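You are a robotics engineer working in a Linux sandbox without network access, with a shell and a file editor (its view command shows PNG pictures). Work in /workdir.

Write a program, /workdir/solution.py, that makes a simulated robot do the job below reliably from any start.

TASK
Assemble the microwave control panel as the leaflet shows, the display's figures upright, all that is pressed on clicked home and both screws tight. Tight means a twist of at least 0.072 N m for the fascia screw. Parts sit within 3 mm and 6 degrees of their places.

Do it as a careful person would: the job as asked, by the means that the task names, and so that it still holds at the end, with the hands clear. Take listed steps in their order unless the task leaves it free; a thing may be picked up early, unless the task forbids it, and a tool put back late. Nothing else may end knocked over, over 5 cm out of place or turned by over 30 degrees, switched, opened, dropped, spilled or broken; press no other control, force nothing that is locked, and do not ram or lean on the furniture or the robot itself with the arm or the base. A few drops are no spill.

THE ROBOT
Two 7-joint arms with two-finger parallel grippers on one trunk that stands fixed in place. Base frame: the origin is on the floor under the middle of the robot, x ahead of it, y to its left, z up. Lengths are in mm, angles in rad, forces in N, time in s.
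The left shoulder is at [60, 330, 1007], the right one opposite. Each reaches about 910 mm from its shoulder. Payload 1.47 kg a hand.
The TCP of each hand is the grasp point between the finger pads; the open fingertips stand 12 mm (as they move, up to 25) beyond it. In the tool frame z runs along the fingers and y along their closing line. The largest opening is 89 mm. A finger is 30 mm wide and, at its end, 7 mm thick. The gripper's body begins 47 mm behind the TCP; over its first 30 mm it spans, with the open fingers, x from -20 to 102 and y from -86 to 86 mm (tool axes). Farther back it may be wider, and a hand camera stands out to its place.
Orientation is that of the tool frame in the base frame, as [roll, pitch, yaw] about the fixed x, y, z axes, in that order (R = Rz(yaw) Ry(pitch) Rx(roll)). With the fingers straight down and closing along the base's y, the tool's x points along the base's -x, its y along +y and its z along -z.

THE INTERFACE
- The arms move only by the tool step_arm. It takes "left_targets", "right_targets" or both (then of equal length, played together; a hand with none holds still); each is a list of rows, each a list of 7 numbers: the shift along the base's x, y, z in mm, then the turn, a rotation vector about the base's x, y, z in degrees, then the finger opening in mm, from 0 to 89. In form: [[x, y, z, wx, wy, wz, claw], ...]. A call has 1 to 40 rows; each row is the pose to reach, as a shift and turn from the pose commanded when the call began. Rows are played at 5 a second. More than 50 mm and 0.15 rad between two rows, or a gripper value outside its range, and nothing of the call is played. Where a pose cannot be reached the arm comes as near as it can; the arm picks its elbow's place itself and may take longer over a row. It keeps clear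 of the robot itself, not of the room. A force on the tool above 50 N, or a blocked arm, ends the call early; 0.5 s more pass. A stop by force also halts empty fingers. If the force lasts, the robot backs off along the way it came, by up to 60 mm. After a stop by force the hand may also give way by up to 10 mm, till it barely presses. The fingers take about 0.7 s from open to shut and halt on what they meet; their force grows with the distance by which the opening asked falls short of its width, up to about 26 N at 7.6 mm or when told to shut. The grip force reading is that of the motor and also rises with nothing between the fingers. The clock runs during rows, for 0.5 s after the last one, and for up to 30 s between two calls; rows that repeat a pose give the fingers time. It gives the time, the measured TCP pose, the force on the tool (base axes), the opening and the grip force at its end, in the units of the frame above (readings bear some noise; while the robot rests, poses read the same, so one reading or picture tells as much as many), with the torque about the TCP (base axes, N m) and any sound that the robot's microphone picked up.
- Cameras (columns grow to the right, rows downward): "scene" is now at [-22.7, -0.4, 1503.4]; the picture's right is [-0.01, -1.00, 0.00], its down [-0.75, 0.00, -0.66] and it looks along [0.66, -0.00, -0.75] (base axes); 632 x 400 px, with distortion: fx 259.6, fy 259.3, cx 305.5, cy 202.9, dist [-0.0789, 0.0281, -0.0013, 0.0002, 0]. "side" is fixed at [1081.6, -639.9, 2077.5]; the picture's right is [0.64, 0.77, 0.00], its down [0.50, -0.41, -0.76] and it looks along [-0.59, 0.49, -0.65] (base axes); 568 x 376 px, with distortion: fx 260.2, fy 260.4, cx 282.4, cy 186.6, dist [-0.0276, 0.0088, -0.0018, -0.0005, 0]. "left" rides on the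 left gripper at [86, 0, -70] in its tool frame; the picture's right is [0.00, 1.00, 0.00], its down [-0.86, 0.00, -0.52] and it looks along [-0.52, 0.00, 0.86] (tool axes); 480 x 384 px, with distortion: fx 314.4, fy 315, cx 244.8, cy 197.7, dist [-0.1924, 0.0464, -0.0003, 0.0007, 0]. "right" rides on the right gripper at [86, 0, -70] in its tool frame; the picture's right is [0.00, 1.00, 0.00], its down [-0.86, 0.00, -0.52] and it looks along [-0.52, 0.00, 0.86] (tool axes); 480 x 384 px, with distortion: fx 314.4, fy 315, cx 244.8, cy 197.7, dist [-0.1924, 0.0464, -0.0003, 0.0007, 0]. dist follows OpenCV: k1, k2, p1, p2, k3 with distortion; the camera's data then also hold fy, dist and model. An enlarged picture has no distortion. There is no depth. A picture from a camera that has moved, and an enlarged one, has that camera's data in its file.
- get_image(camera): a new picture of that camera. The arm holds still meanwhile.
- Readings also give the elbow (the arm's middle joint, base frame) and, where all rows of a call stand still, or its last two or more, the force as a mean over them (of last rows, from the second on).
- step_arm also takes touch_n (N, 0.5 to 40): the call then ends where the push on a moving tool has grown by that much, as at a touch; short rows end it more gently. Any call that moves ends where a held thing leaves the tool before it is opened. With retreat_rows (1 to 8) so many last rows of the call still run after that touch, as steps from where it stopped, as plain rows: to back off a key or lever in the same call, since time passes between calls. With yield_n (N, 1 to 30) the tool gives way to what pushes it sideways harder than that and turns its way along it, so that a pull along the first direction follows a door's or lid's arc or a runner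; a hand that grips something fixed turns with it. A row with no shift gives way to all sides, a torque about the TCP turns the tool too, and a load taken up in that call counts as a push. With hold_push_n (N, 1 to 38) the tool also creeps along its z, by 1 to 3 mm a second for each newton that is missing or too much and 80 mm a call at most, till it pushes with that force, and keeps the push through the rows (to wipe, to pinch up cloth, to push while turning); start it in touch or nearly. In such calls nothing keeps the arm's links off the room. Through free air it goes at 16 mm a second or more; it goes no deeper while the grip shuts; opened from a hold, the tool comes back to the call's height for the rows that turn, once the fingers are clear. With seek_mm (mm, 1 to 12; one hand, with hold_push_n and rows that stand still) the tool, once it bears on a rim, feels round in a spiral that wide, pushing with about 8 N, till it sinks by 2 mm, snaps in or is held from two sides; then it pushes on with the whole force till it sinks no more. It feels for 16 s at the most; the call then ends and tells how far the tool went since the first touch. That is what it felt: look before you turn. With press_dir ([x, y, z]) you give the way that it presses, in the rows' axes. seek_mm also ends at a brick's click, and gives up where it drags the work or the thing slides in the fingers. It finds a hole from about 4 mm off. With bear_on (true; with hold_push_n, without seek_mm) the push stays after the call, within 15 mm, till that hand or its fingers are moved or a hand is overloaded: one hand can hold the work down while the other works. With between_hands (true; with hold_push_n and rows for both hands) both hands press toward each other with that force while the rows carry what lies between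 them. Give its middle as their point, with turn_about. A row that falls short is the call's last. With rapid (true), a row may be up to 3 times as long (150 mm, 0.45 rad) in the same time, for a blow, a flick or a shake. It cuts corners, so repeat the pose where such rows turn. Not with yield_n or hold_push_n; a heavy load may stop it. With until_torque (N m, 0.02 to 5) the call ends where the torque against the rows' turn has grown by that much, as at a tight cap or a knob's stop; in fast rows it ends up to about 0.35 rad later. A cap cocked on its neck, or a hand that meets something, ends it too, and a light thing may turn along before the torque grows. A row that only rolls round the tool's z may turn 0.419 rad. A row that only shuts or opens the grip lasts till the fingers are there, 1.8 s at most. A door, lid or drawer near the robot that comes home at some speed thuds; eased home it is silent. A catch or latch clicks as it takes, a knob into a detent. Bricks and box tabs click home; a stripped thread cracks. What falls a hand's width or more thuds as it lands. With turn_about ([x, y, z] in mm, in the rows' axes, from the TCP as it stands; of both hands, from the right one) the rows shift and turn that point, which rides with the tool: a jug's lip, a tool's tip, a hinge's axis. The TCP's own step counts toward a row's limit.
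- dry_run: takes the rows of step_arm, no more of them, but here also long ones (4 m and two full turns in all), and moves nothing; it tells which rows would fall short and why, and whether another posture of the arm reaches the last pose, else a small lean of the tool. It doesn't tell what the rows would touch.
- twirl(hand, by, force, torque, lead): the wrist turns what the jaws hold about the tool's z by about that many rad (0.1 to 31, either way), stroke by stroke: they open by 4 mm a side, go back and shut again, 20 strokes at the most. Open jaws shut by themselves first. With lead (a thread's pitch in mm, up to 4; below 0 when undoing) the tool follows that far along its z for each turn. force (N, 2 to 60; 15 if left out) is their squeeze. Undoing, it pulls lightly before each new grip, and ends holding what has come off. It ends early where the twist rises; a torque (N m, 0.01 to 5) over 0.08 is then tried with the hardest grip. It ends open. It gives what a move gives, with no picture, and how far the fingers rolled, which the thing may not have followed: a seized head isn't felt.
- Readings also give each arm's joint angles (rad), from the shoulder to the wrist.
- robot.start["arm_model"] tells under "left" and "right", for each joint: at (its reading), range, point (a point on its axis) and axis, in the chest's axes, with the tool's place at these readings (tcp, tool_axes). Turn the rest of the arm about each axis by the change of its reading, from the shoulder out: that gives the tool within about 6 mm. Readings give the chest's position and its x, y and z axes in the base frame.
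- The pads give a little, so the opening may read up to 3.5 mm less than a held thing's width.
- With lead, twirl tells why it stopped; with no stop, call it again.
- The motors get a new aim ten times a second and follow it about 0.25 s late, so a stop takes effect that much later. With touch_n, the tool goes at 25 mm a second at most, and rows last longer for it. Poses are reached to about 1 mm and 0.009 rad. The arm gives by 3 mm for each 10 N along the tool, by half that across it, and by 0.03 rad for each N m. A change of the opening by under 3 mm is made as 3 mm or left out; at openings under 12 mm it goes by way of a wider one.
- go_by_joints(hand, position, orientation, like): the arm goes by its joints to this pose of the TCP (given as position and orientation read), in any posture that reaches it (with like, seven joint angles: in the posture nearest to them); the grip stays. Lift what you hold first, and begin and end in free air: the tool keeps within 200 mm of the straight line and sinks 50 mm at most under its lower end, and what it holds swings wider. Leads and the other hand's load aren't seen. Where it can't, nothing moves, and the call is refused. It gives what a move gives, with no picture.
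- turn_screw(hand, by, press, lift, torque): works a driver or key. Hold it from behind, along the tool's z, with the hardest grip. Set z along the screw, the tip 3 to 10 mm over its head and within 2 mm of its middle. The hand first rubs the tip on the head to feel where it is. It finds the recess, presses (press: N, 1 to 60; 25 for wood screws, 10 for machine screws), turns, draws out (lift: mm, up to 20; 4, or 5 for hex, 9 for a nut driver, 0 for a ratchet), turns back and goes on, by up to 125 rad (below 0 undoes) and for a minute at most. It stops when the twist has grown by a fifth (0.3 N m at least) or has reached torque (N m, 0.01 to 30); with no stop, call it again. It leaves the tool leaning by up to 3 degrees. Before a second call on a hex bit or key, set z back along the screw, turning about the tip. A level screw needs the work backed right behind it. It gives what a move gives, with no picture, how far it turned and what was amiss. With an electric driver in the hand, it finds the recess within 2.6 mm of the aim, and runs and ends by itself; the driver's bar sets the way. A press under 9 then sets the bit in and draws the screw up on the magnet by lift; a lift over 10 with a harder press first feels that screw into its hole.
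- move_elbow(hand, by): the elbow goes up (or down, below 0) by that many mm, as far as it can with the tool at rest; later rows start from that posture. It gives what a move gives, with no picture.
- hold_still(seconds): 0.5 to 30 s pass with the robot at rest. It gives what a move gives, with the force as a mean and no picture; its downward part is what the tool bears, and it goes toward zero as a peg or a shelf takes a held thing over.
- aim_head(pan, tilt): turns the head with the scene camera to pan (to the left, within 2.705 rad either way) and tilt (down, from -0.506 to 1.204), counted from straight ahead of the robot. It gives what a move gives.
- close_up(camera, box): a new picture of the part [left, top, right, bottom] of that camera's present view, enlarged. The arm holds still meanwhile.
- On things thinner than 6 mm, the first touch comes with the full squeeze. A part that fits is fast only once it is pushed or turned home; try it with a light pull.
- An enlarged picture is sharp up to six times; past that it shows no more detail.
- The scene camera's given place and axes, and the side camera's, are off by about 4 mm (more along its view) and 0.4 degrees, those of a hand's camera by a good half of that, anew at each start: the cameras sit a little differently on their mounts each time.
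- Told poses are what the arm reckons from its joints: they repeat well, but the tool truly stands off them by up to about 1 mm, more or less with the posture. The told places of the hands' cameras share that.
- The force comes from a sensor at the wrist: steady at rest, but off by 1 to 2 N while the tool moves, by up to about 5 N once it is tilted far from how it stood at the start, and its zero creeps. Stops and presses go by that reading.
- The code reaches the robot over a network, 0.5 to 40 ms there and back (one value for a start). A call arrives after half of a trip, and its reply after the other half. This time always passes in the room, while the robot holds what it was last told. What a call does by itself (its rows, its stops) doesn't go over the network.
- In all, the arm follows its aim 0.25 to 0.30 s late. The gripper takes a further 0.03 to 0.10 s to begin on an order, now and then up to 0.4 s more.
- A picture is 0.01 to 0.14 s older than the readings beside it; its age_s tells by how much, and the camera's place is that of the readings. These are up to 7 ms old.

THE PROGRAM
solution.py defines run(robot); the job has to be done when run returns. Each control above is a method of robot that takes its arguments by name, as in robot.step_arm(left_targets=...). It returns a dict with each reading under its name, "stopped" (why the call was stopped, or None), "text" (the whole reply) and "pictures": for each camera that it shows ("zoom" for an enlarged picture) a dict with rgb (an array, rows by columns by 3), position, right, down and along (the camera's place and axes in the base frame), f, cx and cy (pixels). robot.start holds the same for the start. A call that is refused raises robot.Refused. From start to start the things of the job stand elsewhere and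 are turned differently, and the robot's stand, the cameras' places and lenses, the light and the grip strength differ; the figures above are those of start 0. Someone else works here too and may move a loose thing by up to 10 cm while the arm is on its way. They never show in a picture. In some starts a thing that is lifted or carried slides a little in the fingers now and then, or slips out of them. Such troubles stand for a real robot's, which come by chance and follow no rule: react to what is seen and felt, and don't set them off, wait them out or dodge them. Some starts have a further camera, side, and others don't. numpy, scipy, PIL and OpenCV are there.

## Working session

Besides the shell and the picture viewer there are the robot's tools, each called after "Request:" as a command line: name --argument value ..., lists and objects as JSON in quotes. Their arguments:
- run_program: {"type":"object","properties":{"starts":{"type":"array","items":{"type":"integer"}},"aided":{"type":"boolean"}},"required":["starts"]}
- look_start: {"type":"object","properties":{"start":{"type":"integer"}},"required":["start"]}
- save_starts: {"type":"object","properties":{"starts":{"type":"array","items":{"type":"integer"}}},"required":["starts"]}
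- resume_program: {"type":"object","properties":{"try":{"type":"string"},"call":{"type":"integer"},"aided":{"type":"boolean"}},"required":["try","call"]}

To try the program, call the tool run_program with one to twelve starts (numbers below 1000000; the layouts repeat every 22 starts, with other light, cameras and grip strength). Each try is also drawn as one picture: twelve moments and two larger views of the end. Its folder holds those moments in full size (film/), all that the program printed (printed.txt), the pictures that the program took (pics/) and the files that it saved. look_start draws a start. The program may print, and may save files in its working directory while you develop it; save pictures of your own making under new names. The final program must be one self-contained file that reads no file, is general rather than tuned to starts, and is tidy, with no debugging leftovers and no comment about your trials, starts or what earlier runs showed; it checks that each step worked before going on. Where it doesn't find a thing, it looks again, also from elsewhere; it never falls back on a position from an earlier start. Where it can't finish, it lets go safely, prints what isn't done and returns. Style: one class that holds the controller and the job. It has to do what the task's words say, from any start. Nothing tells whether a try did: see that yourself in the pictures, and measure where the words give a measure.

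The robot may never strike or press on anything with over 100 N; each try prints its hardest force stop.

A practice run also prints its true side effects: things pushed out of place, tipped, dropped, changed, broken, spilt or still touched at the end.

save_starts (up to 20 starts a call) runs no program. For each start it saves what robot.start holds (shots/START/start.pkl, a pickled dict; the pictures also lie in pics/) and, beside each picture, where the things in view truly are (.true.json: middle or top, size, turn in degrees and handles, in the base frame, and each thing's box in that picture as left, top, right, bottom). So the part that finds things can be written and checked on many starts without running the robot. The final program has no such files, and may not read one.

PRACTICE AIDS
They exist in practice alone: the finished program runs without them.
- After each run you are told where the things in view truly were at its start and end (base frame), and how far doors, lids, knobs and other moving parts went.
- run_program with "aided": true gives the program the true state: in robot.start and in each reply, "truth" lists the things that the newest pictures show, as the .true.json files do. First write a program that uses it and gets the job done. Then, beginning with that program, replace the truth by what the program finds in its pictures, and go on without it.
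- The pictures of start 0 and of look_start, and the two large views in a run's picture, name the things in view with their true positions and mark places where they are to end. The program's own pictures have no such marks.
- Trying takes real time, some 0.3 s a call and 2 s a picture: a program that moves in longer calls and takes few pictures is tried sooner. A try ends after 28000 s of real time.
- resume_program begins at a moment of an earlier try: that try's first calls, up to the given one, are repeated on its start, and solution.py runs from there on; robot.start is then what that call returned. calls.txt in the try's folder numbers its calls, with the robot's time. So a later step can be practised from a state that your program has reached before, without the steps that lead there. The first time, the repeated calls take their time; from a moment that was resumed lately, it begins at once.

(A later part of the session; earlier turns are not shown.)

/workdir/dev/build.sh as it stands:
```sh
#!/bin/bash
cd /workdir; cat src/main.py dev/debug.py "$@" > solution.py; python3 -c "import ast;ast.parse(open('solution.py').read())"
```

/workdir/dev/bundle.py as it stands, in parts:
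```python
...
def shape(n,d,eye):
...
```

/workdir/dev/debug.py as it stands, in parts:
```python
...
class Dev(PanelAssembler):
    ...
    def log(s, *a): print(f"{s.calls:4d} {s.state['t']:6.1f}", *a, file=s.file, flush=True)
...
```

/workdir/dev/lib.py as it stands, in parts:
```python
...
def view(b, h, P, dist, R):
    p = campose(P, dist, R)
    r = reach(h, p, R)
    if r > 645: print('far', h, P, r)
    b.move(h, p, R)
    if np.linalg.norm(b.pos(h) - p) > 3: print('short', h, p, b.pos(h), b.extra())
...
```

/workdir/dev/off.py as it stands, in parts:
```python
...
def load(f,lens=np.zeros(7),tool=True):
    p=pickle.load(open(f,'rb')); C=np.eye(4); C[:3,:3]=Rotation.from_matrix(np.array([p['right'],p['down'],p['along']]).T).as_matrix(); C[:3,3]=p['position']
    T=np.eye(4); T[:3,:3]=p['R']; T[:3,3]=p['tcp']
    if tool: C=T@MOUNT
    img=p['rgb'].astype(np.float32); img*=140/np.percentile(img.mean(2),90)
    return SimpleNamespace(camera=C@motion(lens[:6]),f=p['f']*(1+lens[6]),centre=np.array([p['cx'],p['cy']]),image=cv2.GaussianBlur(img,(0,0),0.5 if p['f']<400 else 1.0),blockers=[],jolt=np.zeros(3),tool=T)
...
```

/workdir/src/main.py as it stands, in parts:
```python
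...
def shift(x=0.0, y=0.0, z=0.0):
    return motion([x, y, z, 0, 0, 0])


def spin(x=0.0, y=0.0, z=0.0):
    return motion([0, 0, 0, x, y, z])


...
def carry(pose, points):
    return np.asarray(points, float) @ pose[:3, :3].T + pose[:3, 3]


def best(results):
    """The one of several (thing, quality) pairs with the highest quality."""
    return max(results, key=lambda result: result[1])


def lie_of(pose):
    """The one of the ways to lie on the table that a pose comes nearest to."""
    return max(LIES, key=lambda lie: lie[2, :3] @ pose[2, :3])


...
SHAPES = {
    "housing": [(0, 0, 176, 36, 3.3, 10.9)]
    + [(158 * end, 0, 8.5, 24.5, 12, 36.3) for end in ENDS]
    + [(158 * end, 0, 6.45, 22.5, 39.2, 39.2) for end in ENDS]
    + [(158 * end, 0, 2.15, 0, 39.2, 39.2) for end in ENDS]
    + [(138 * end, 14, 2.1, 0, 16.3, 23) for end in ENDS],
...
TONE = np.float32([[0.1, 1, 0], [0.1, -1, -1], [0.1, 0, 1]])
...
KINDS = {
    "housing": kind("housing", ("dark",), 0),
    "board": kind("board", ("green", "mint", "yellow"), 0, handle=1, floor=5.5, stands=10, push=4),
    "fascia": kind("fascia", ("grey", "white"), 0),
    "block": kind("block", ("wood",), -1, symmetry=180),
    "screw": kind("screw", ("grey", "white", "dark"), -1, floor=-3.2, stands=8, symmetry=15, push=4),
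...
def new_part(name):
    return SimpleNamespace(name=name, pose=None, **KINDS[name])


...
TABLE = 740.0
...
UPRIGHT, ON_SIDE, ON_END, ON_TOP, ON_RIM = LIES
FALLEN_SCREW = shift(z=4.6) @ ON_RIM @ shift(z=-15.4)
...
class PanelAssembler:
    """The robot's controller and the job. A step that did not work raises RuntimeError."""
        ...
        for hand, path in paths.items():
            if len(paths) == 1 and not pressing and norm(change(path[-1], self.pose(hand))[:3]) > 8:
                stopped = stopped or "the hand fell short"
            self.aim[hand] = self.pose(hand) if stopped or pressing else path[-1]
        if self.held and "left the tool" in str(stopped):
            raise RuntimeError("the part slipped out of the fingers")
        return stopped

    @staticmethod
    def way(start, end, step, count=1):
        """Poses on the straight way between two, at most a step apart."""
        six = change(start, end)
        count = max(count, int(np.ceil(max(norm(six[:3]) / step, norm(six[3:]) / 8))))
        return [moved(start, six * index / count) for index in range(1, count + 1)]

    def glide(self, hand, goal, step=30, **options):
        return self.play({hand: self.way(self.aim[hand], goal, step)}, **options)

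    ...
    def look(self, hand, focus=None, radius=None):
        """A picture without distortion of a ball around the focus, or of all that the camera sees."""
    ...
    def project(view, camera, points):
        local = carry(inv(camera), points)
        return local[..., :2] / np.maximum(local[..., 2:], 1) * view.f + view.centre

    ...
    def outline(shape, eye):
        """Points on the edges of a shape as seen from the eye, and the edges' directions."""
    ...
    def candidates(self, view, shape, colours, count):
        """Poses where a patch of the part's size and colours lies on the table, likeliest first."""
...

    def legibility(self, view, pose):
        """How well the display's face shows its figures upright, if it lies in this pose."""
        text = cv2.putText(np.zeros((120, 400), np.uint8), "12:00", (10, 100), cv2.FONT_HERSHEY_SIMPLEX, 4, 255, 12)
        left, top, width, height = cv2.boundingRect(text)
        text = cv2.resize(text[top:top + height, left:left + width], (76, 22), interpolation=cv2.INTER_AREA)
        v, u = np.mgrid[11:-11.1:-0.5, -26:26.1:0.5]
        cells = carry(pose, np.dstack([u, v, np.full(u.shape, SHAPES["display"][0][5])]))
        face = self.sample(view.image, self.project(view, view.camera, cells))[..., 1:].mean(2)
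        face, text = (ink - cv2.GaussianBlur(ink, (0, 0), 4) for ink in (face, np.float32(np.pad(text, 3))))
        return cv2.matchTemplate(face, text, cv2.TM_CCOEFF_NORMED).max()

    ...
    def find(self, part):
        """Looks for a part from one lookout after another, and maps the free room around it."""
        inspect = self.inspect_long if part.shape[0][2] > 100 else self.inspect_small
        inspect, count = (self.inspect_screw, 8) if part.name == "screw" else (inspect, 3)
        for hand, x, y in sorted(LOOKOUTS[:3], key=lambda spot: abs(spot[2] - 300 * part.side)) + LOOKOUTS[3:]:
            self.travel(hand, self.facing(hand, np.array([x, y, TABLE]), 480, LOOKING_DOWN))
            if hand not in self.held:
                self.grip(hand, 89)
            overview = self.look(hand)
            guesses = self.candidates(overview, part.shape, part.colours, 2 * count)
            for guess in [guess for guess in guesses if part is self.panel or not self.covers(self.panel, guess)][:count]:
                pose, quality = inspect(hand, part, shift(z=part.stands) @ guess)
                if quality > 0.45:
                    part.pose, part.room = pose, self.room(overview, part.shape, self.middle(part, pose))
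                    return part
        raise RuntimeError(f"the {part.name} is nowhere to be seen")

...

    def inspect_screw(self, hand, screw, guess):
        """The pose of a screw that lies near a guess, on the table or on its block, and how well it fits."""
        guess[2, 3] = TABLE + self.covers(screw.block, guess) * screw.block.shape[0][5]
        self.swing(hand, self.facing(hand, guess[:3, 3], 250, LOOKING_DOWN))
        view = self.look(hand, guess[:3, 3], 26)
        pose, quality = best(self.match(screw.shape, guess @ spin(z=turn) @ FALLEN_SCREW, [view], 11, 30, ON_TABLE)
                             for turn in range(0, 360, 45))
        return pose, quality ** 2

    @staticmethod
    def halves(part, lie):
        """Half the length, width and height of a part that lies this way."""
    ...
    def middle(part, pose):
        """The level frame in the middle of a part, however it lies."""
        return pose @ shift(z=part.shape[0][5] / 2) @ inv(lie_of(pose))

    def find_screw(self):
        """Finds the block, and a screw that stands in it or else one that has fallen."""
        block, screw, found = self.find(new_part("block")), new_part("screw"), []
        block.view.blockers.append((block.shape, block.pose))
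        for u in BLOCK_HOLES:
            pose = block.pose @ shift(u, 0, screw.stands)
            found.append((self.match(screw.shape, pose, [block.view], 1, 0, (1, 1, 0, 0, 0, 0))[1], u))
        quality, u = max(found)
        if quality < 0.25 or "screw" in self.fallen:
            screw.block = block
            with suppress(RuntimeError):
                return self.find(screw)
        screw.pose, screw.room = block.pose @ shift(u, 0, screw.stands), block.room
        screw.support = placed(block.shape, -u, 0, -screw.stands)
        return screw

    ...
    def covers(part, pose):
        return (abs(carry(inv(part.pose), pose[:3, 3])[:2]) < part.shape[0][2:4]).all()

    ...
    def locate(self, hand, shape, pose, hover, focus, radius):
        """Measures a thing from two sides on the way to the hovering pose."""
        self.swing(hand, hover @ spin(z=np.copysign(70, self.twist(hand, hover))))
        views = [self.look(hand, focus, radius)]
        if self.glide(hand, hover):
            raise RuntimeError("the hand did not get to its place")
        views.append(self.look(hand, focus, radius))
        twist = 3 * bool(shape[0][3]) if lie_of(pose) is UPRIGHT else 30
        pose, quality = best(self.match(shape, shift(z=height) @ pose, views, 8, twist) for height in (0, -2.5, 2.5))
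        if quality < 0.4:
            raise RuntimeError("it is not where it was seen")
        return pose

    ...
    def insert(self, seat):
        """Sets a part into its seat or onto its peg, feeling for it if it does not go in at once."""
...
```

```bash
cd /workdir; cat /tmp/e.py 2>/dev/null | head -80; ls runs/066_start132; ls runs/062_start67 | head -80
```

```text
def run(robot):
    s = Dev(robot); s.survey(); s.find0 = s.find
    s.find = lambda p: s.find0(p) if p.name != 'screw' else (_ for _ in ()).throw(RuntimeError('x'))
    for i, d in enumerate(((4, 3, 45), (-9, 14, 80))):
        try:
            s.fetch('screw', SCREW_SEATS['right'])
            (hand, part), = s.held.items(); s.held.clear()
            path = s.way(s.aim[hand], shift(*d) @ s.aim[hand], 20)
            s.play({hand: path[:-1]}); s.claw[hand] = 20; s.play({hand: path[-1:] * 8})
            s.call('hold_still', seconds=3)
        except (RuntimeError, robot.Refused) as e: s.log('ERR', e); s.lift_hands()
    block = s.find(new_part('block')); s.checkpoint('drop'); data = []; true = []
    pack = lambda v: SimpleNamespace(**{**vars(v), 'image': v.image.astype(np.float16)})
    for hand, x, y in [LOOKOUTS[i] for i in (2, 3, 1, 5)]:
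        s.travel(hand, s.facing(hand, np.array([x, y, TABLE]), 480, LOOKING_DOWN)); s.grip(hand, 89)
        o = s.look(hand); true = _truth(s, 'screw'); true = [t for t in true if 'block' not in t['name']]
        spots = [np.array(t['centre'], float) + (2, -3, 0) for t in true] + [g[:3, 3] for g in s.candidates(o, SHAPES['screw'], ('grey', 'white', 'dark'), 16) if not s.covers(s.panel, g)][:6]
        data.append((pack(o), true, [(p, pack(s.look(hand, p, 30))) for p in spots]))
    pickle.dump((block.pose, s.panel.pose, data), open('views.pkl', 'wb'))
    s.log('DROP', [(t['centre'], t['yaw'], t.get('tilt')) for t in data[0][1]])
calls.txt
cp71.pkl
film
film.png
log.txt
m001.jpg
m002.jpg
m003.jpg
m004.jpg
m005.jpg
m006.jpg
m007.jpg
m008.jpg
m009.jpg
m010.jpg
m011.jpg
m012.jpg
m013.jpg
m014.jpg
m015.jpg
m016.jpg
m017.jpg
m018.jpg
m019.jpg
m020.jpg
m021.jpg
pics
printed.txt
solution.py
views.pkl
calls.txt
cp112.pkl
cp123.pkl
cp150.pkl
cp162.pkl
cp189.pkl
cp201.pkl
cp254.pkl
cp284.pkl
cp310.pkl
cp33.pkl
cp390.pkl
cp470.pkl
cp474.pkl
cp499.pkl
cp527.pkl
cp554.pkl
cp58.pkl
cp581.pkl
cp608.pkl
cp636.pkl
cp648.pkl
cp675.pkl
cp688.pkl
cp85.pkl
film
film.png
log.txt
m001.jpg
m002.jpg
m003.jpg
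m004.jpg
m005.jpg
m006.jpg
m007.jpg
m008.jpg
m009.jpg
m010.jpg
m011.jpg
m012.jpg
m013.jpg
m014.jpg
m015.jpg
m016.jpg
m017.jpg
m018.jpg
m019.jpg
m020.jpg
m021.jpg
m022.jpg
m023.jpg
m024.jpg
m025.jpg
m026.jpg
m027.jpg
m028.jpg
m029.jpg
m030.jpg
m031.jpg
m032.jpg
m033.jpg
m034.jpg
m035.jpg
m036.jpg
m037.jpg
m038.jpg
m039.jpg
m040.jpg
m041.jpg
m042.jpg
m043.jpg
m044.jpg
m045.jpg
m046.jpg
m047.jpg
m048.jpg
m049.jpg
m050.jpg
m051.jpg
m052.jpg
```

```bash
cd /workdir; cat > dev/g3.py <<'EOF'
import sys,pickle,cv2,numpy as np,time
sys.path.insert(0,'src'); from main import *
P=PanelAssembler.__new__(PanelAssembler)
SH=[(0,0,4.4,0,14,17.2),(0,0,2.1,0,0.5,14)]
def silhouette(view,guess):
    redness=np.log(cv2.GaussianBlur(view.image.astype(np.float32),(0,0),1.5)+4)@TONE[:,1]
    grey=np.float32(np.clip((np.percentile(redness,70)-redness)/0.2,0.2,1))
    res=[]
    for lie in [spin(),shift(z=17.2)@ON_TOP]+[spin(z=t)@FALLEN_SCREW for t in range(0,360,5)]:
        pose=guess@lie; mask=np.zeros(grey.shape,np.float32)
        for blk in SH:
            pts,_=P.outline([blk],carry(inv(pose),view.camera[:3,3]))
            cv2.fillConvexPoly(mask,cv2.convexHull(np.int32(P.project(view,view.camera,carry(pose,pts)))),1)
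        x,y,w,h=cv2.boundingRect(cv2.dilate(np.uint8(mask),np.ones((31,31))))
        _,q,_,(bx,by)=cv2.minMaxLoc(cv2.matchTemplate(grey,mask[y:y+h,x:x+w],cv2.TM_CCOEFF_NORMED))
        c=carry(pose,(0,0,9)); px=P.project(view,view.camera,c)+(bx-x,by-y)
        ray=view.camera[:3,:3]@np.r_[(px-view.centre)/view.f,1]
        hit=view.camera[:3,3]+ray*(c[2]-view.camera[2,3])/ray[2]
        res.append((shift(*(hit-c))@pose,q))
    return res,grey
tiles=[]
for s in (132,134,137,141,142):
    bp,panel,data=pickle.load(open(f'runs/066_start{s}/views.pkl','rb')); block=new_part('block'); block.pose=bp
    neg=[]
    for o,true,z in data[:3]:
        o.image=o.image.astype(np.float32)
        c=P.candidates(o,SH,('grey','white','dark'),16)
        for i,(p,v) in enumerate(z):
            g=shift(p[0],p[1],TABLE)
            g[2,3]+=16*P.covers(block,g); t0=time.time()
            try: r,grey=silhouette(v,g)
            except cv2.error: continue
            ov=[x[1] for x in r]; k=int(np.argmax(ov)); c0=carry(r[k][0],(0,0,8.8))
            near=[t for t in true if norm(np.array(t['centre'][:2])-c0[:2])<14]
            if i<len(true):
                t=true[i]; print(s,f"tilt {t['tilt']:3d} z {t['centre'][2]:.0f} | k {k} up {ov[0]:.2f} top {ov[1]:.2f} lie {max(ov[2:]):.2f} err {np.round(c0-t['centre'],1)} {time.time()-t0:.1f}s rank",[j for j,x in enumerate(c) if norm(x[:2,3]-t['centre'][:2])<12][:1])
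                im=np.uint8(np.dstack([grey*200]*3)); pts,_=P.outline(SH,carry(inv(r[k][0]),v.camera[:3,3]))
                for q in P.project(v,v.camera,carry(r[k][0],pts)): cv2.circle(im,tuple(np.int32(q)),1,(0,0,255),-1)
                tiles.append(cv2.resize(im,(240,192)))
            elif not near: neg.append(round(ov[k],2))
    print('  neg',sorted(neg)[::-1][:6])
tiles+=[tiles[0]*0]*(-len(tiles)%6)
cv2.imwrite('/tmp/m.png',np.vstack([np.hstack(tiles[i:i+6]) for i in range(0,len(tiles),6)]))
EOF
python3 dev/g3.py
```

```text
132 tilt   0 z 757 | k 0 up 0.86 top 0.76 lie 0.71 err [-26.8 -27.9   7.8] 0.2s rank []
132 tilt   0 z 765 | k 0 up 0.88 top 0.79 lie 0.70 err [-2.  -1.9 -0.2] 0.2s rank [13]
132 tilt   0 z 757 | k 0 up 0.85 top 0.74 lie 0.77 err [-28.7 -28.1   7.8] 0.2s rank []
132 tilt   0 z 765 | k 0 up 0.86 top 0.72 lie 0.77 err [-4.  -1.6 -0.2] 0.2s rank []
132 tilt   0 z 757 | k 0 up 0.83 top 0.65 lie 0.82 err [-26.5 -27.7   7.8] 0.2s rank []
132 tilt   0 z 765 | k 0 up 0.85 top 0.65 lie 0.82 err [-1.4 -1.5 -0.2] 0.2s rank []
  neg [0.78, 0.72, 0.65, 0.64, 0.63, 0.63]
134 tilt  22 z 749 | k 30 up 0.45 top 0.41 lie 0.48 err [ 2.   2.7 -5.5] 0.2s rank [2]
134 tilt  79 z 759 | k 17 up 0.60 top 0.56 lie 0.82 err [-0.4 -0.2  0.5] 0.2s rank []
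134 tilt  22 z 749 | k 1 up 0.44 top 0.46 lie 0.45 err [38.7  8.4 -0.6] 0.2s rank [5]
134 tilt  79 z 759 | k 17 up 0.53 top 0.56 lie 0.83 err [-0.7 -0.6  0.5] 0.2s rank []
134 tilt  22 z 749 | k 57 up 0.41 top 0.41 lie 0.45 err [36.7  4.7 -5.5] 0.2s rank [5]
134 tilt  79 z 759 | k 17 up 0.47 top 0.54 lie 0.83 err [-0.1 -3.1  0.5] 0.2s rank []
  neg [0.92, 0.88, 0.74, 0.72, 0.72, 0.71]
137 tilt   0 z 765 | k 0 up 0.85 top 0.70 lie 0.73 err [-0.3 -0.6 -0.2] 0.2s rank []
137 tilt  80 z 743 | k 20 up 0.59 top 0.55 lie 0.82 err [ 0.5 -1.3  0.5] 0.2s rank [1]
137 tilt   0 z 765 | k 0 up 0.87 top 0.71 lie 0.76 err [-1.1 -0.4 -0.2] 0.3s rank []
137 tilt  80 z 743 | k 21 up 0.47 top 0.52 lie 0.83 err [-0.9 -1.5  0.5] 0.2s rank [3]
137 tilt   0 z 765 | k 0 up 0.85 top 0.66 lie 0.83 err [-1.  -3.5 -0.2] 0.3s rank []
137 tilt  80 z 743 | k 21 up 0.47 top 0.52 lie 0.83 err [-0.3 -5.3  0.5] 0.2s rank [1]
  neg [0.72, 0.72, 0.68, 0.67, 0.66, 0.61]
141 tilt  80 z 743 | k 38 up 0.44 top 0.43 lie 0.49 err [ 0.6 -3.6  0.5] 0.2s rank [2]
141 tilt 180 z 749 | k 1 up 0.83 top 0.94 lie 0.79 err [ 0.6 -1.6 -0.6] 0.2s rank [1]
141 tilt  80 z 743 | k 0 up 0.47 top 0.47 lie 0.46 err [-20.1  13.6   5.8] 0.2s rank [5]
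141 tilt 180 z 749 | k 1 up 0.66 top 0.69 lie 0.66 err [-0.1 -3.5 -0.6] 0.2s rank [3]
141 tilt  80 z 743 | k 40 up 0.41 top 0.42 lie 0.45 err [0.8 1.3 0.5] 0.2s rank [4]
141 tilt 180 z 749 | k 1 up 0.60 top 0.61 lie 0.61 err [ 3.1 -5.5 -0.6] 0.2s rank [3]
  neg [0.74, 0.74, 0.72, 0.69, 0.63, 0.6]
142 tilt  80 z 759 | k 73 up 0.71 top 0.59 lie 0.72 err [ 0.2 -3.6  0.5] 0.2s rank [5]
142 tilt   0 z 765 | k 73 up 0.71 top 0.60 lie 0.71 err [ 7.2  8.3 -5.5] 0.2s rank []
142 tilt  80 z 759 | k 3 up 0.70 top 0.62 lie 0.72 err [0.3 0.8 0.5] 0.2s rank []
142 tilt   0 z 765 | k 3 up 0.70 top 0.62 lie 0.70 err [ 7.4 12.9 -5.5] 0.2s rank []
142 tilt  80 z 759 | k 0 up 0.71 top 0.54 lie 0.66 err [ -6.8 -12.4   5.8] 0.2s rank []
142 tilt   0 z 765 | k 0 up 0.69 top 0.53 lie 0.65 err [ 0.1 -0.5 -0.2] 0.2s rank []
  neg [0.89, 0.86, 0.83, 0.71, 0.71, 0.67]
```

View /tmp/m.png

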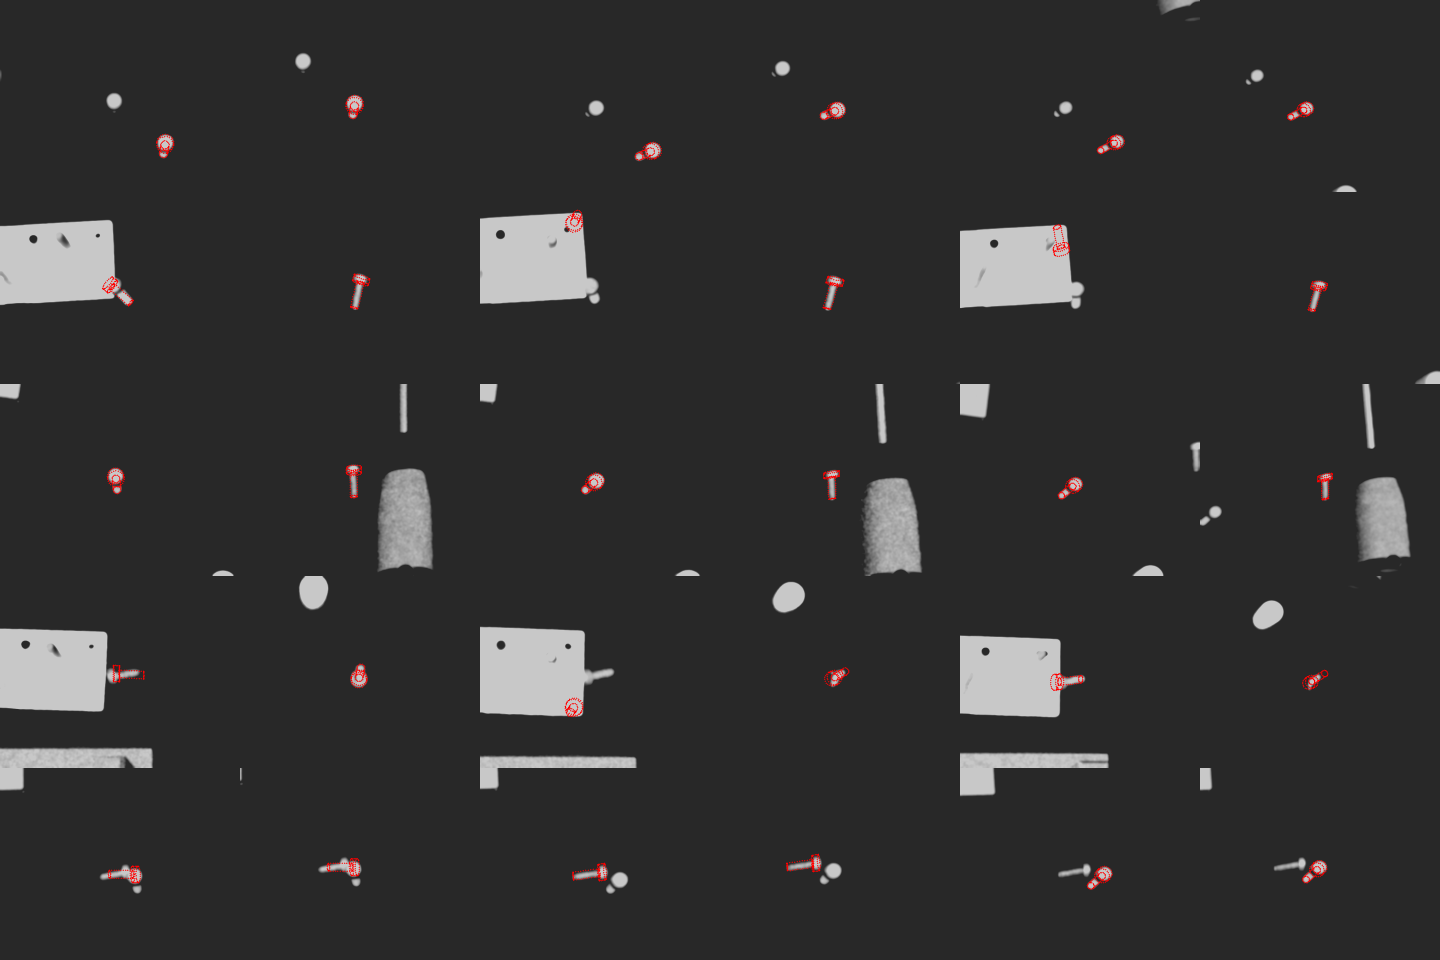

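```bash
cd /workdir; python3 - <<'EOF'
s=open('dev/g3.py').read()
s=s.replace("grey=np.float32(np.clip((np.percentile(redness,70)-redness)/0.2,0.2,1))","grey=np.float32(np.clip((np.percentile(redness,70)-redness-0.04)/0.1,0,1))")
s=s.replace("_,q,_,(bx,by)=cv2.minMaxLoc(cv2.matchTemplate(grey,mask[y:y+h,x:x+w],cv2.TM_CCOEFF_NORMED))","q,_,(bx,by),_=cv2.minMaxLoc(cv2.matchTemplate(grey,mask[y:y+h,x:x+w],cv2.TM_SQDIFF)); q=1-q/mask.sum()")
s=s.replace("""                im=np.uint8""","""            if (i<len(true) and 0) or (not near and ov[k]>0.45):
                im=np.uint8""").replace("            elif not near: neg","            if not near and i>=len(true): neg")
s=s.replace("tiles.append(cv2.resize(im,(240,192)))","tiles.append(cv2.putText(cv2.resize(im,(240,192)),f'{s} {ov[k]:.2f} k{k}',(5,20),0,.6,(0,255,0)));tiles.append(cv2.resize(np.uint8(np.clip(v.image[...,::-1].astype(np.float32),0,255)),(240,192)))")
open('dev/g3.py','w').write(s)
EOF
python3 dev/g3.py
```

```text
132 tilt   0 z 757 | k 0 up 0.83 top 0.68 lie 0.59 err [-26.8 -27.9   7.8] 0.2s rank []
132 tilt   0 z 765 | k 0 up 0.87 top 0.72 lie 0.59 err [-2.  -1.9 -0.2] 0.2s rank [13]
132 tilt   0 z 757 | k 0 up 0.80 top 0.64 lie 0.67 err [-28.7 -28.1   7.8] 0.2s rank []
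132 tilt   0 z 765 | k 0 up 0.83 top 0.62 lie 0.67 err [-4.  -1.6 -0.2] 0.2s rank []
132 tilt   0 z 757 | k 0 up 0.77 top 0.50 lie 0.76 err [-26.5 -27.7   7.8] 0.2s rank []
132 tilt   0 z 765 | k 0 up 0.80 top 0.49 lie 0.75 err [-1.4 -1.5 -0.2] 0.2s rank []
  neg [np.float32(0.52), np.float32(0.5), np.float32(0.5), np.float32(0.49), np.float32(0.48), np.float32(0.47)]
134 tilt  22 z 749 | k 39 up 0.09 top 0.09 lie 0.11 err [-1.9 -7.5 -5.5] 0.2s rank [2]
134 tilt  79 z 759 | k 17 up 0.46 top 0.42 lie 0.78 err [-0.4 -0.2  0.5] 0.2s rank []
134 tilt  22 z 749 | k 12 up 0.00 top 0.00 lie 0.00 err [ 23.1 -24.6  -5.5] 0.2s rank [5]
134 tilt  79 z 759 | k 18 up 0.38 top 0.42 lie 0.79 err [-0.5 -0.6  0.5] 0.2s rank []
134 tilt  22 z 749 | k 13 up 0.00 top 0.00 lie 0.00 err [ 13.8 -62.8  -5.5] 0.2s rank [5]
134 tilt  79 z 759 | k 17 up 0.28 top 0.37 lie 0.79 err [-0.1 -3.1  0.5] 0.2s rank []
  neg [np.float32(0.86), np.float32(0.79), np.float32(0.6), np.float32(0.52), np.float32(0.52), np.float32(0.5)]
137 tilt   0 z 765 | k 0 up 0.82 top 0.59 lie 0.63 err [-0.3 -0.6 -0.2] 0.2s rank []
137 tilt  80 z 743 | k 20 up 0.44 top 0.39 lie 0.77 err [ 0.5 -1.3  0.5] 0.2s rank [1]
137 tilt   0 z 765 | k 0 up 0.84 top 0.59 lie 0.65 err [-1.1 -0.4 -0.2] 0.3s rank []
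137 tilt  80 z 743 | k 21 up 0.26 top 0.34 lie 0.78 err [-0.9 -1.5  0.5] 0.2s rank [3]
137 tilt   0 z 765 | k 0 up 0.81 top 0.51 lie 0.77 err [-1.  -3.5 -0.2] 0.2s rank []
137 tilt  80 z 743 | k 21 up 0.23 top 0.32 lie 0.79 err [-0.3 -5.3  0.5] 0.2s rank [1]
  neg [np.float32(0.59), np.float32(0.55), np.float32(0.52), np.float32(0.51), np.float32(0.5), np.float32(0.44)]
141 tilt  80 z 743 | k 38 up 0.22 top 0.17 lie 0.31 err [ 0.6 -3.6  0.5] 0.2s rank [2]
141 tilt 180 z 749 | k 1 up 0.75 top 0.94 lie 0.70 err [ 0.6 -1.6 -0.6] 0.2s rank [1]
141 tilt  80 z 743 | k 1 up 0.25 top 0.25 lie 0.21 err [ 0.1 -4.8  5.4] 0.2s rank [5]
141 tilt 180 z 749 | k 1 up 0.53 top 0.58 lie 0.52 err [-0.1 -3.5 -0.6] 0.2s rank [3]
141 tilt  80 z 743 | k 1 up 0.11 top 0.18 lie 0.16 err [ 1.4 -4.7  5.4] 0.2s rank [4]
141 tilt 180 z 749 | k 1 up 0.44 top 0.46 lie 0.45 err [ 3.1 -5.5 -0.6] 0.2s rank [3]
  neg [np.float32(0.56), np.float32(0.52), np.float32(0.49), np.float32(0.47), np.float32(0.11), np.float32(0.02)]
142 tilt  80 z 759 | k 0 up 0.57 top 0.33 lie 0.50 err [ -6.9 -10.8   5.8] 0.2s rank [5]
142 tilt   0 z 765 | k 0 up 0.56 top 0.34 lie 0.49 err [ 0.   1.1 -0.2] 0.2s rank []
142 tilt  80 z 759 | k 3 up 0.57 top 0.43 lie 0.63 err [0.3 0.5 0.5] 0.2s rank []
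142 tilt   0 z 765 | k 3 up 0.56 top 0.42 lie 0.61 err [ 7.4 12.6 -5.5] 0.2s rank []
142 tilt  80 z 759 | k 0 up 0.54 top 0.32 lie 0.53 err [ -6.8 -12.4   5.8] 0.2s rank []
142 tilt   0 z 765 | k 0 up 0.53 top 0.32 lie 0.53 err [ 0.1 -0.5 -0.2] 0.2s rank []
  neg [np.float32(0.71), np.float32(0.58), np.float32(0.54), np.float32(0.53), np.float32(0.53), np.float32(0.52)]
```

View /tmp/m.png

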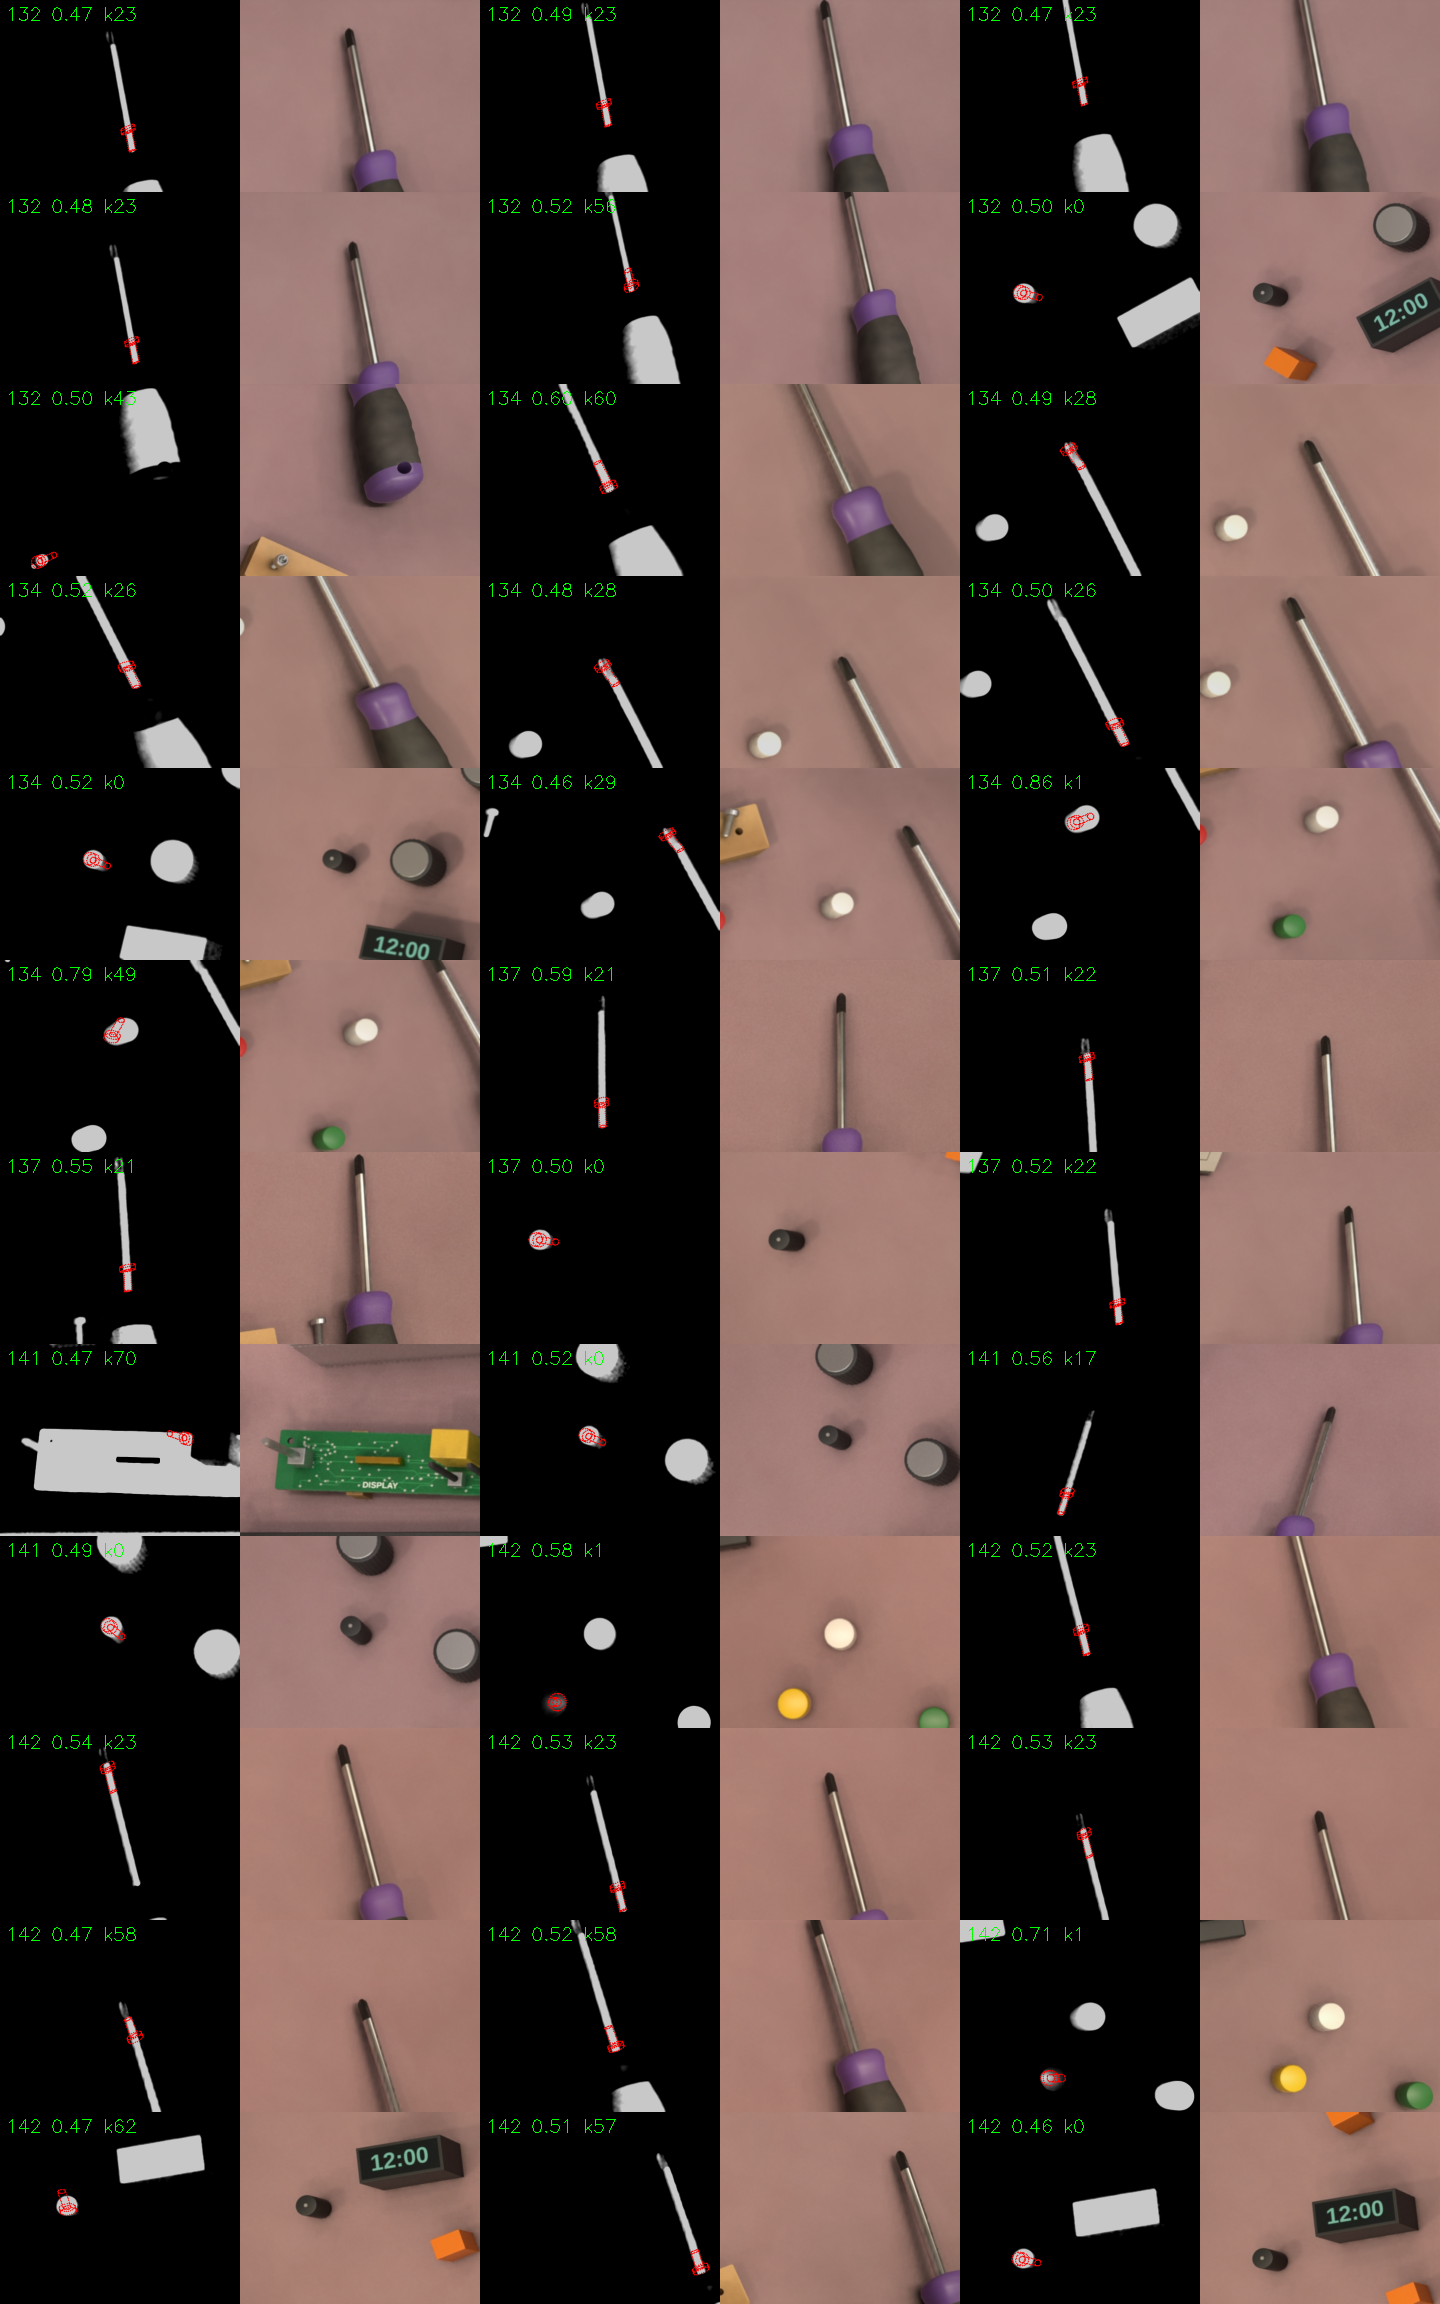

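```bash
cd /workdir; for d in runs/059_* runs/062_* runs/058_* ; do echo -n "$(basename $d): "; grep -h "find_screw q=" $d/log.txt 2>/dev/null | sed 's/.*q=\([0-9.]*\).*/\1/' | tr '\n' ' '; echo; done | head -30; for d in runs/063_* runs/064_* runs/065_* runs/066_*; do echo -n "$(basename $d): "; grep -h "find_screw q=" $d/log.txt 2>/dev/null | sed 's/.*q=\([0-9.]*\).*/\1/' | tr '\n' ' '; echo; done; grep -h "measure_held q\|locate q\|retrieve\|FAIL" runs/065_start115/log.txt | cut -c1-150 | tail -20
```

```text
059_start66: 0.39 0.47 0.32 0.21 
059_start67: 0.70 0.61 0.20 0.52 
059_start68: 0.53 0.46 0.09 0.47 
059_start69: 0.47 0.46 0.09 0.51 
059_start70: 0.30 0.69 0.50 0.14 
059_start71: 0.72 0.70 0.46 0.67 0.36 0.15 
059_start72: 0.73 0.51 0.11 0.64 
059_start73: 0.45 0.53 0.28 0.16 
059_start74: 0.41 0.55 0.53 0.10 
059_start75: 0.37 0.39 0.39 0.11 
059_start76: 0.65 0.61 0.12 0.58 
062_start67: 0.66 0.62 0.12 0.51 
062_start76: 0.68 0.65 0.14 0.61 
062_start98: 0.57 0.65 0.57 0.07 
058_start53: 
063_start110: 0.61 0.52 0.50 0.50 
063_start113: 0.68 0.53 0.55 0.71 
063_start115: 0.60 0.56 0.27 0.56 
063_start118: 0.64 0.65 0.54 0.45 
064_start110: 0.56 0.18 0.13 0.14 0.11 0.14 
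065_start111: 0.41 0.61 0.42 0.21 0.47 0.33 
065_start115: 0.58 0.63 0.64 0.16 0.48 0.14 0.43 0.23 
065_start118: 0.55 0.66 0.57 0.19 0.61 0.21 
065_start120: 0.58 0.66 0.63 0.46 0.16 0.45 
066_start132: 0.41 0.44 0.39 0.48 
066_start134: 0.51 0.48 0.07 0.58 
066_start137: 0.60 0.78 0.61 0.19 
066_start141: 0.39 0.51 0.44 0.14 
066_start142: 0.46 0.43 0.11 0.43 
  43   58.6     m011 locate q=0.94 [752.8 -274.0 748.1]@-81.9 d [-0.4 -0.9 2.6 0.0 0.0 0.1]
  43   58.6     m012 locate q=0.94 [752.9 -274.0 748.2]@-81.9 d [-0.4 -0.9 -2.3 0.0 0.0 0.1]
  46   62.5     m013 measure_held q=0.76 [752.9 -274.1 748.0]@-96.9 d [0.1 -0.2 -0.0 0.0 -0.5 -0.0] [0.76]
  65   87.4     m033 locate q=0.64 [758.3 -331.0 741.8]@-165.5 d [-1.5 1.7 -0.1 -0.0 -0.0 14.7]
  65   87.4     m034 locate q=0.59 [762.7 -333.1 740.5]@-173.4 d [2.9 -0.4 1.0 0.0 -0.0 6.8]
  65   87.4     m035 locate q=0.68 [758.2 -331.7 743.3]@-165.4 d [-1.7 1.0 -1.1 -0.0 -0.0 14.7]
  69   93.1     m036 measure_held q=0.45 [758.0 -331.8 743.3]@-165.4 d [0.1 0.0 -0.1 -0.1 -0.0 0.0] [0.45]
  77  106.4   retrieve done
  90  120.8     m048 locate q=0.83 [558.4 -112.1 741.7]@-81.7 d [-0.1 -1.7 -0.2 -0.0 0.0 -2.1]
  90  120.8     m049 locate q=0.70 [557.6 -113.5 739.9]@-84.7 d [-0.9 -3.1 0.5 -0.0 0.0 -5.1]
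  90  120.8     m050 locate q=0.85 [558.2 -112.0 742.0]@-81.5 d [-0.3 -1.6 -2.4 -0.0 0.0 -1.9]
  94  126.3     m051 measure_held q=0.84 [558.2 -112.4 742.2]@-81.6 d [0.1 -0.6 0.2 -0.3 -0.0 -0.1] [0.84]
  95  127.7   retrieve done
  98  132.9     m052 measure_held q=0.88 [620.9 -81.6 849.1]@-87.2 d [0.6 -0.1 -0.3 0.0 -1.7 0.1] [0.88, 0.88, 0.62, 0.53, 0.6]
 237  301.8   FAIL find RuntimeError('the screw is nowhere to be seen')
 243  311.2     m504 locate q=0.96 [747.5 -238.6 747.7]@-82.0 d [-0.5 -0.6 -0.3 0.0 0.0 -0.0]
 243  311.2     m505 locate q=0.96 [747.5 -238.6 747.7]@-82.0 d [-0.5 -0.6 2.2 0.0 0.0 -0.0]
 243  311.2     m506 locate q=0.96 [747.5 -238.6 747.8]@-82.0 d [-0.5 -0.6 -2.7 0.0 0.0 -0.0]
 246  315.0     m507 measure_held q=0.77 [747.6 -238.7 747.6]@-97.0 d [0.0 0.0 -0.0 0.1 -0.6 -0.0] [0.77]
 250  318.7     m508 measure_held q=0.92 [621.3 -82.5 848.7]@-87.3 d [-0.0 -0.0 -0.0 0.1 -0.0 0.0] [0.92, 0.92, 0.68, 0.58, 0.59]
```

```bash
cd /workdir; cp src/main.py src/main_v7b.py; python3 - <<'EOF'
s=open('src/main.py').read()
def rep(a,b):
    global s
    assert s.count(a)==1,(s.count(a),a)
    s=s.replace(a,b)
rep('''        inspect = self.inspect_long if part.shape[0][2] > 100 else self.inspect_small
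        inspect, count = (self.inspect_screw, 8) if part.name == "screw" else (inspect, 3)
''','''        inspect = self.inspect_long if part.shape[0][2] > 100 else self.inspect_small
        inspect, count = (self.inspect_screw, 8) if part.name == "screw" else (inspect, 3)
''')
rep('''            guesses = self.candidates(overview, part.shape, part.colours, 2 * count)
            for guess in [guess for guess in guesses if part is self.panel or not self.covers(self.panel, guess)][:count]:
''','''            guesses = self.candidates(overview, part.shape, part.colours, 2 * count)
            guesses = [guess for guess in guesses if part is self.panel or not self.covers(self.panel, guess)]
            for guess in part.hints + guesses[:count]:
''')
rep('''    return SimpleNamespace(name=name, pose=None, **KINDS[name])''','''    return SimpleNamespace(name=name, pose=None, hints=[], **KINDS[name])''')
a=s.index('    def inspect_screw'); b=s.index('    @staticmethod\n    def halves')
s=s[:a]+'''    def inspect_screw(self, hand, screw, guess):
        """The pose of a fallen screw near a guess, on its block or on the table, and how well it fits."""
        view = self.look(hand, guess[:3, 3], 45)
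        lies = [UPRIGHT] + [spin(z=turn) @ FALLEN_SCREW for turn in range(0, 360, 5)]
        for level in (screw.block.shape[0][5], 0):
            pose, quality = self.silhouette(view, screw.shape, [shift(*guess[:2, 3], TABLE + level) @ lie for lie in lies])
            if self.covers(screw.block, self.middle(screw, pose)):
                break
        return pose, quality ** 2 * (not self.covers(self.panel, pose))

'''+s[b:]
rep('''    def legibility(self, view, pose):''','''    def silhouette(self, view, shape, poses):
        """The one of the poses that, once shifted over the table, best covers a grey patch, and how well."""
        tone = np.log(cv2.GaussianBlur(view.image, (0, 0), 1.5) + 4) @ TONE
        _, red, blue = np.moveaxis(tone - np.percentile(tone, 70, (0, 1)), 2, 0)
        grey, fits = np.float32(np.clip(-10 * red - 0.4, 0, 1) * (blue > -0.45)), []
        for pose in poses:
            mask, camera = np.zeros_like(grey), inv(pose) @ view.camera
            for block in shape:
                pixels = self.project(view, camera, self.outline([block], camera[:3, 3])[0])
                cv2.fillConvexPoly(mask, cv2.convexHull(np.int32(pixels)), 1)
            left, top, width, height = cv2.boundingRect(cv2.dilate(np.uint8(mask), np.ones((31, 31))))
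            if not width or width * height > mask.size / 2 or min(left, top, *mask.shape - np.r_[top + height, left + width]) < 1:
                fits.append((pose, 0))
                continue
            misfit, _, corner, _ = cv2.minMaxLoc(
                cv2.matchTemplate(grey, mask[top:top + height, left:left + width], cv2.TM_SQDIFF))
            pixel = self.project(view, view.camera, pose[:3, 3]) + corner - (left, top)
            ray, drop = view.camera[:3, :3] @ np.r_[pixel - view.centre, view.f], (pose - view.camera)[:3, 3]
            fits.append((shift(*ray * drop[2] / ray[2] - drop) @ pose, max(0, 1 - misfit / mask.sum())))
        return best(fits)

    def legibility(self, view, pose):''')
rep('''        if quality < 0.25 or "screw" in self.fallen:
            screw.block = block
''','''        if quality < 0.35 and "screw" in self.fallen:
            screw.block, screw.hints = block, [block.pose]
''')
rep('''        twist = 3 * bool(shape[0][3]) if lie_of(pose) is UPRIGHT else 30
''','''        twist = 3 * bool(shape[0][3])
''')
open('src/main.py','w').write(s)
EOF
cat > dev/g4.py <<'EOF'
import sys,pickle,cv2,numpy as np,time
sys.path.insert(0,'src'); from main import *
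P=PanelAssembler.__new__(PanelAssembler)
for SH in (SHAPES['screw'],[(0,0,4.4,0,14,17.2),(0,0,2.1,0,0.5,14)]):
  for s in (132,134,137,141,142):
    bp,panel,data=pickle.load(open(f'runs/066_start{s}/views.pkl','rb')); screw=new_part('screw'); screw.block=new_part('block'); screw.block.pose=bp; screw.shape=SH
    P.panel=new_part('housing'); P.panel.pose=panel
    neg=[];pos=[]
    for o,true,z in data[:3]:
        for i,(p,v) in enumerate(z):
            v.image=v.image.astype(np.float32); P.look=lambda *a:v
            pose,q=P.inspect_screw('right',screw,shift(p[0],p[1],748)); c0=carry(pose,(0,0,8.8))
            near=[t for t in true if norm(np.array(t['centre'][:2])-c0[:2])<14]
            if i<len(true): t=true[i]; pos.append(f"t{t['tilt']} q{q:.2f} e{norm(c0-t['centre']):.1f}")
            elif not near: neg.append(round(float(q),2))
    print(s,' | '.join(pos),' neg',sorted(neg)[::-1][:4])
EOF
python3 dev/g4.py
```

```text
132 t0 q0.71 e40.4 | t0 q0.76 e2.6 | t0 q0.63 e41.9 | t0 q0.69 e4.5 | t0 q0.58 e39.6 | t0 q0.61 e2.3  neg [0.26, 0.19, 0.19, 0.18]
134 t22 q0.04 e41.5 | t79 q0.49 e0.5 | t22 q0.00 e27.0 | t79 q0.50 e1.0 | t22 q0.06 e57.4 | t79 q0.54 e3.4  neg [0.35, 0.29, 0.29, 0.28]
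137 t0 q0.67 e0.6 | t80 q0.48 e1.6 | t0 q0.70 e1.4 | t80 q0.49 e1.6 | t0 q0.64 e3.7 | t80 q0.50 e5.3  neg [0.35, 0.28, 0.27, 0.23]
141 t80 q0.12 e3.3 | t180 q0.59 e3.0 | t80 q0.07 e6.6 | t180 q0.25 e19.3 | t80 q0.05 e43.3 | t180 q0.20 e11.2  neg [0.3, 0.29, 0.26, 0.05]
142 t80 q0.33 e14.3 | t0 q0.30 e1.2 | t80 q0.33 e0.9 | t0 q0.33 e15.6 | t80 q0.30 e15.7 | t0 q0.28 e0.8  neg [0.27, 0.26, 0.25, 0.24]
132 t0 q0.69 e40.2 | t0 q0.76 e2.8 | t0 q0.64 e41.7 | t0 q0.69 e4.4 | t0 q0.59 e39.8 | t0 q0.64 e2.1  neg [0.25, 0.24, 0.23, 0.22]
134 t22 q0.05 e69.4 | t79 q0.60 e0.6 | t22 q0.00 e60.2 | t79 q0.63 e0.9 | t22 q0.08 e58.5 | t79 q0.62 e3.1  neg [0.35, 0.27, 0.27, 0.25]
137 t0 q0.67 e0.6 | t80 q0.59 e1.4 | t0 q0.70 e1.2 | t80 q0.61 e1.8 | t0 q0.66 e3.7 | t80 q0.62 e5.3  neg [0.35, 0.3, 0.27, 0.26]
141 t80 q0.10 e3.6 | t180 q0.57 e3.6 | t80 q0.06 e6.7 | t180 q0.25 e19.6 | t80 q0.06 e43.5 | t180 q0.20 e12.3  neg [0.31, 0.27, 0.24, 0.05]
142 t80 q0.32 e14.3 | t0 q0.31 e1.2 | t80 q0.40 e0.7 | t0 q0.38 e15.7 | t80 q0.30 e15.5 | t0 q0.28 e0.5  neg [0.29, 0.29, 0.28, 0.28]
```

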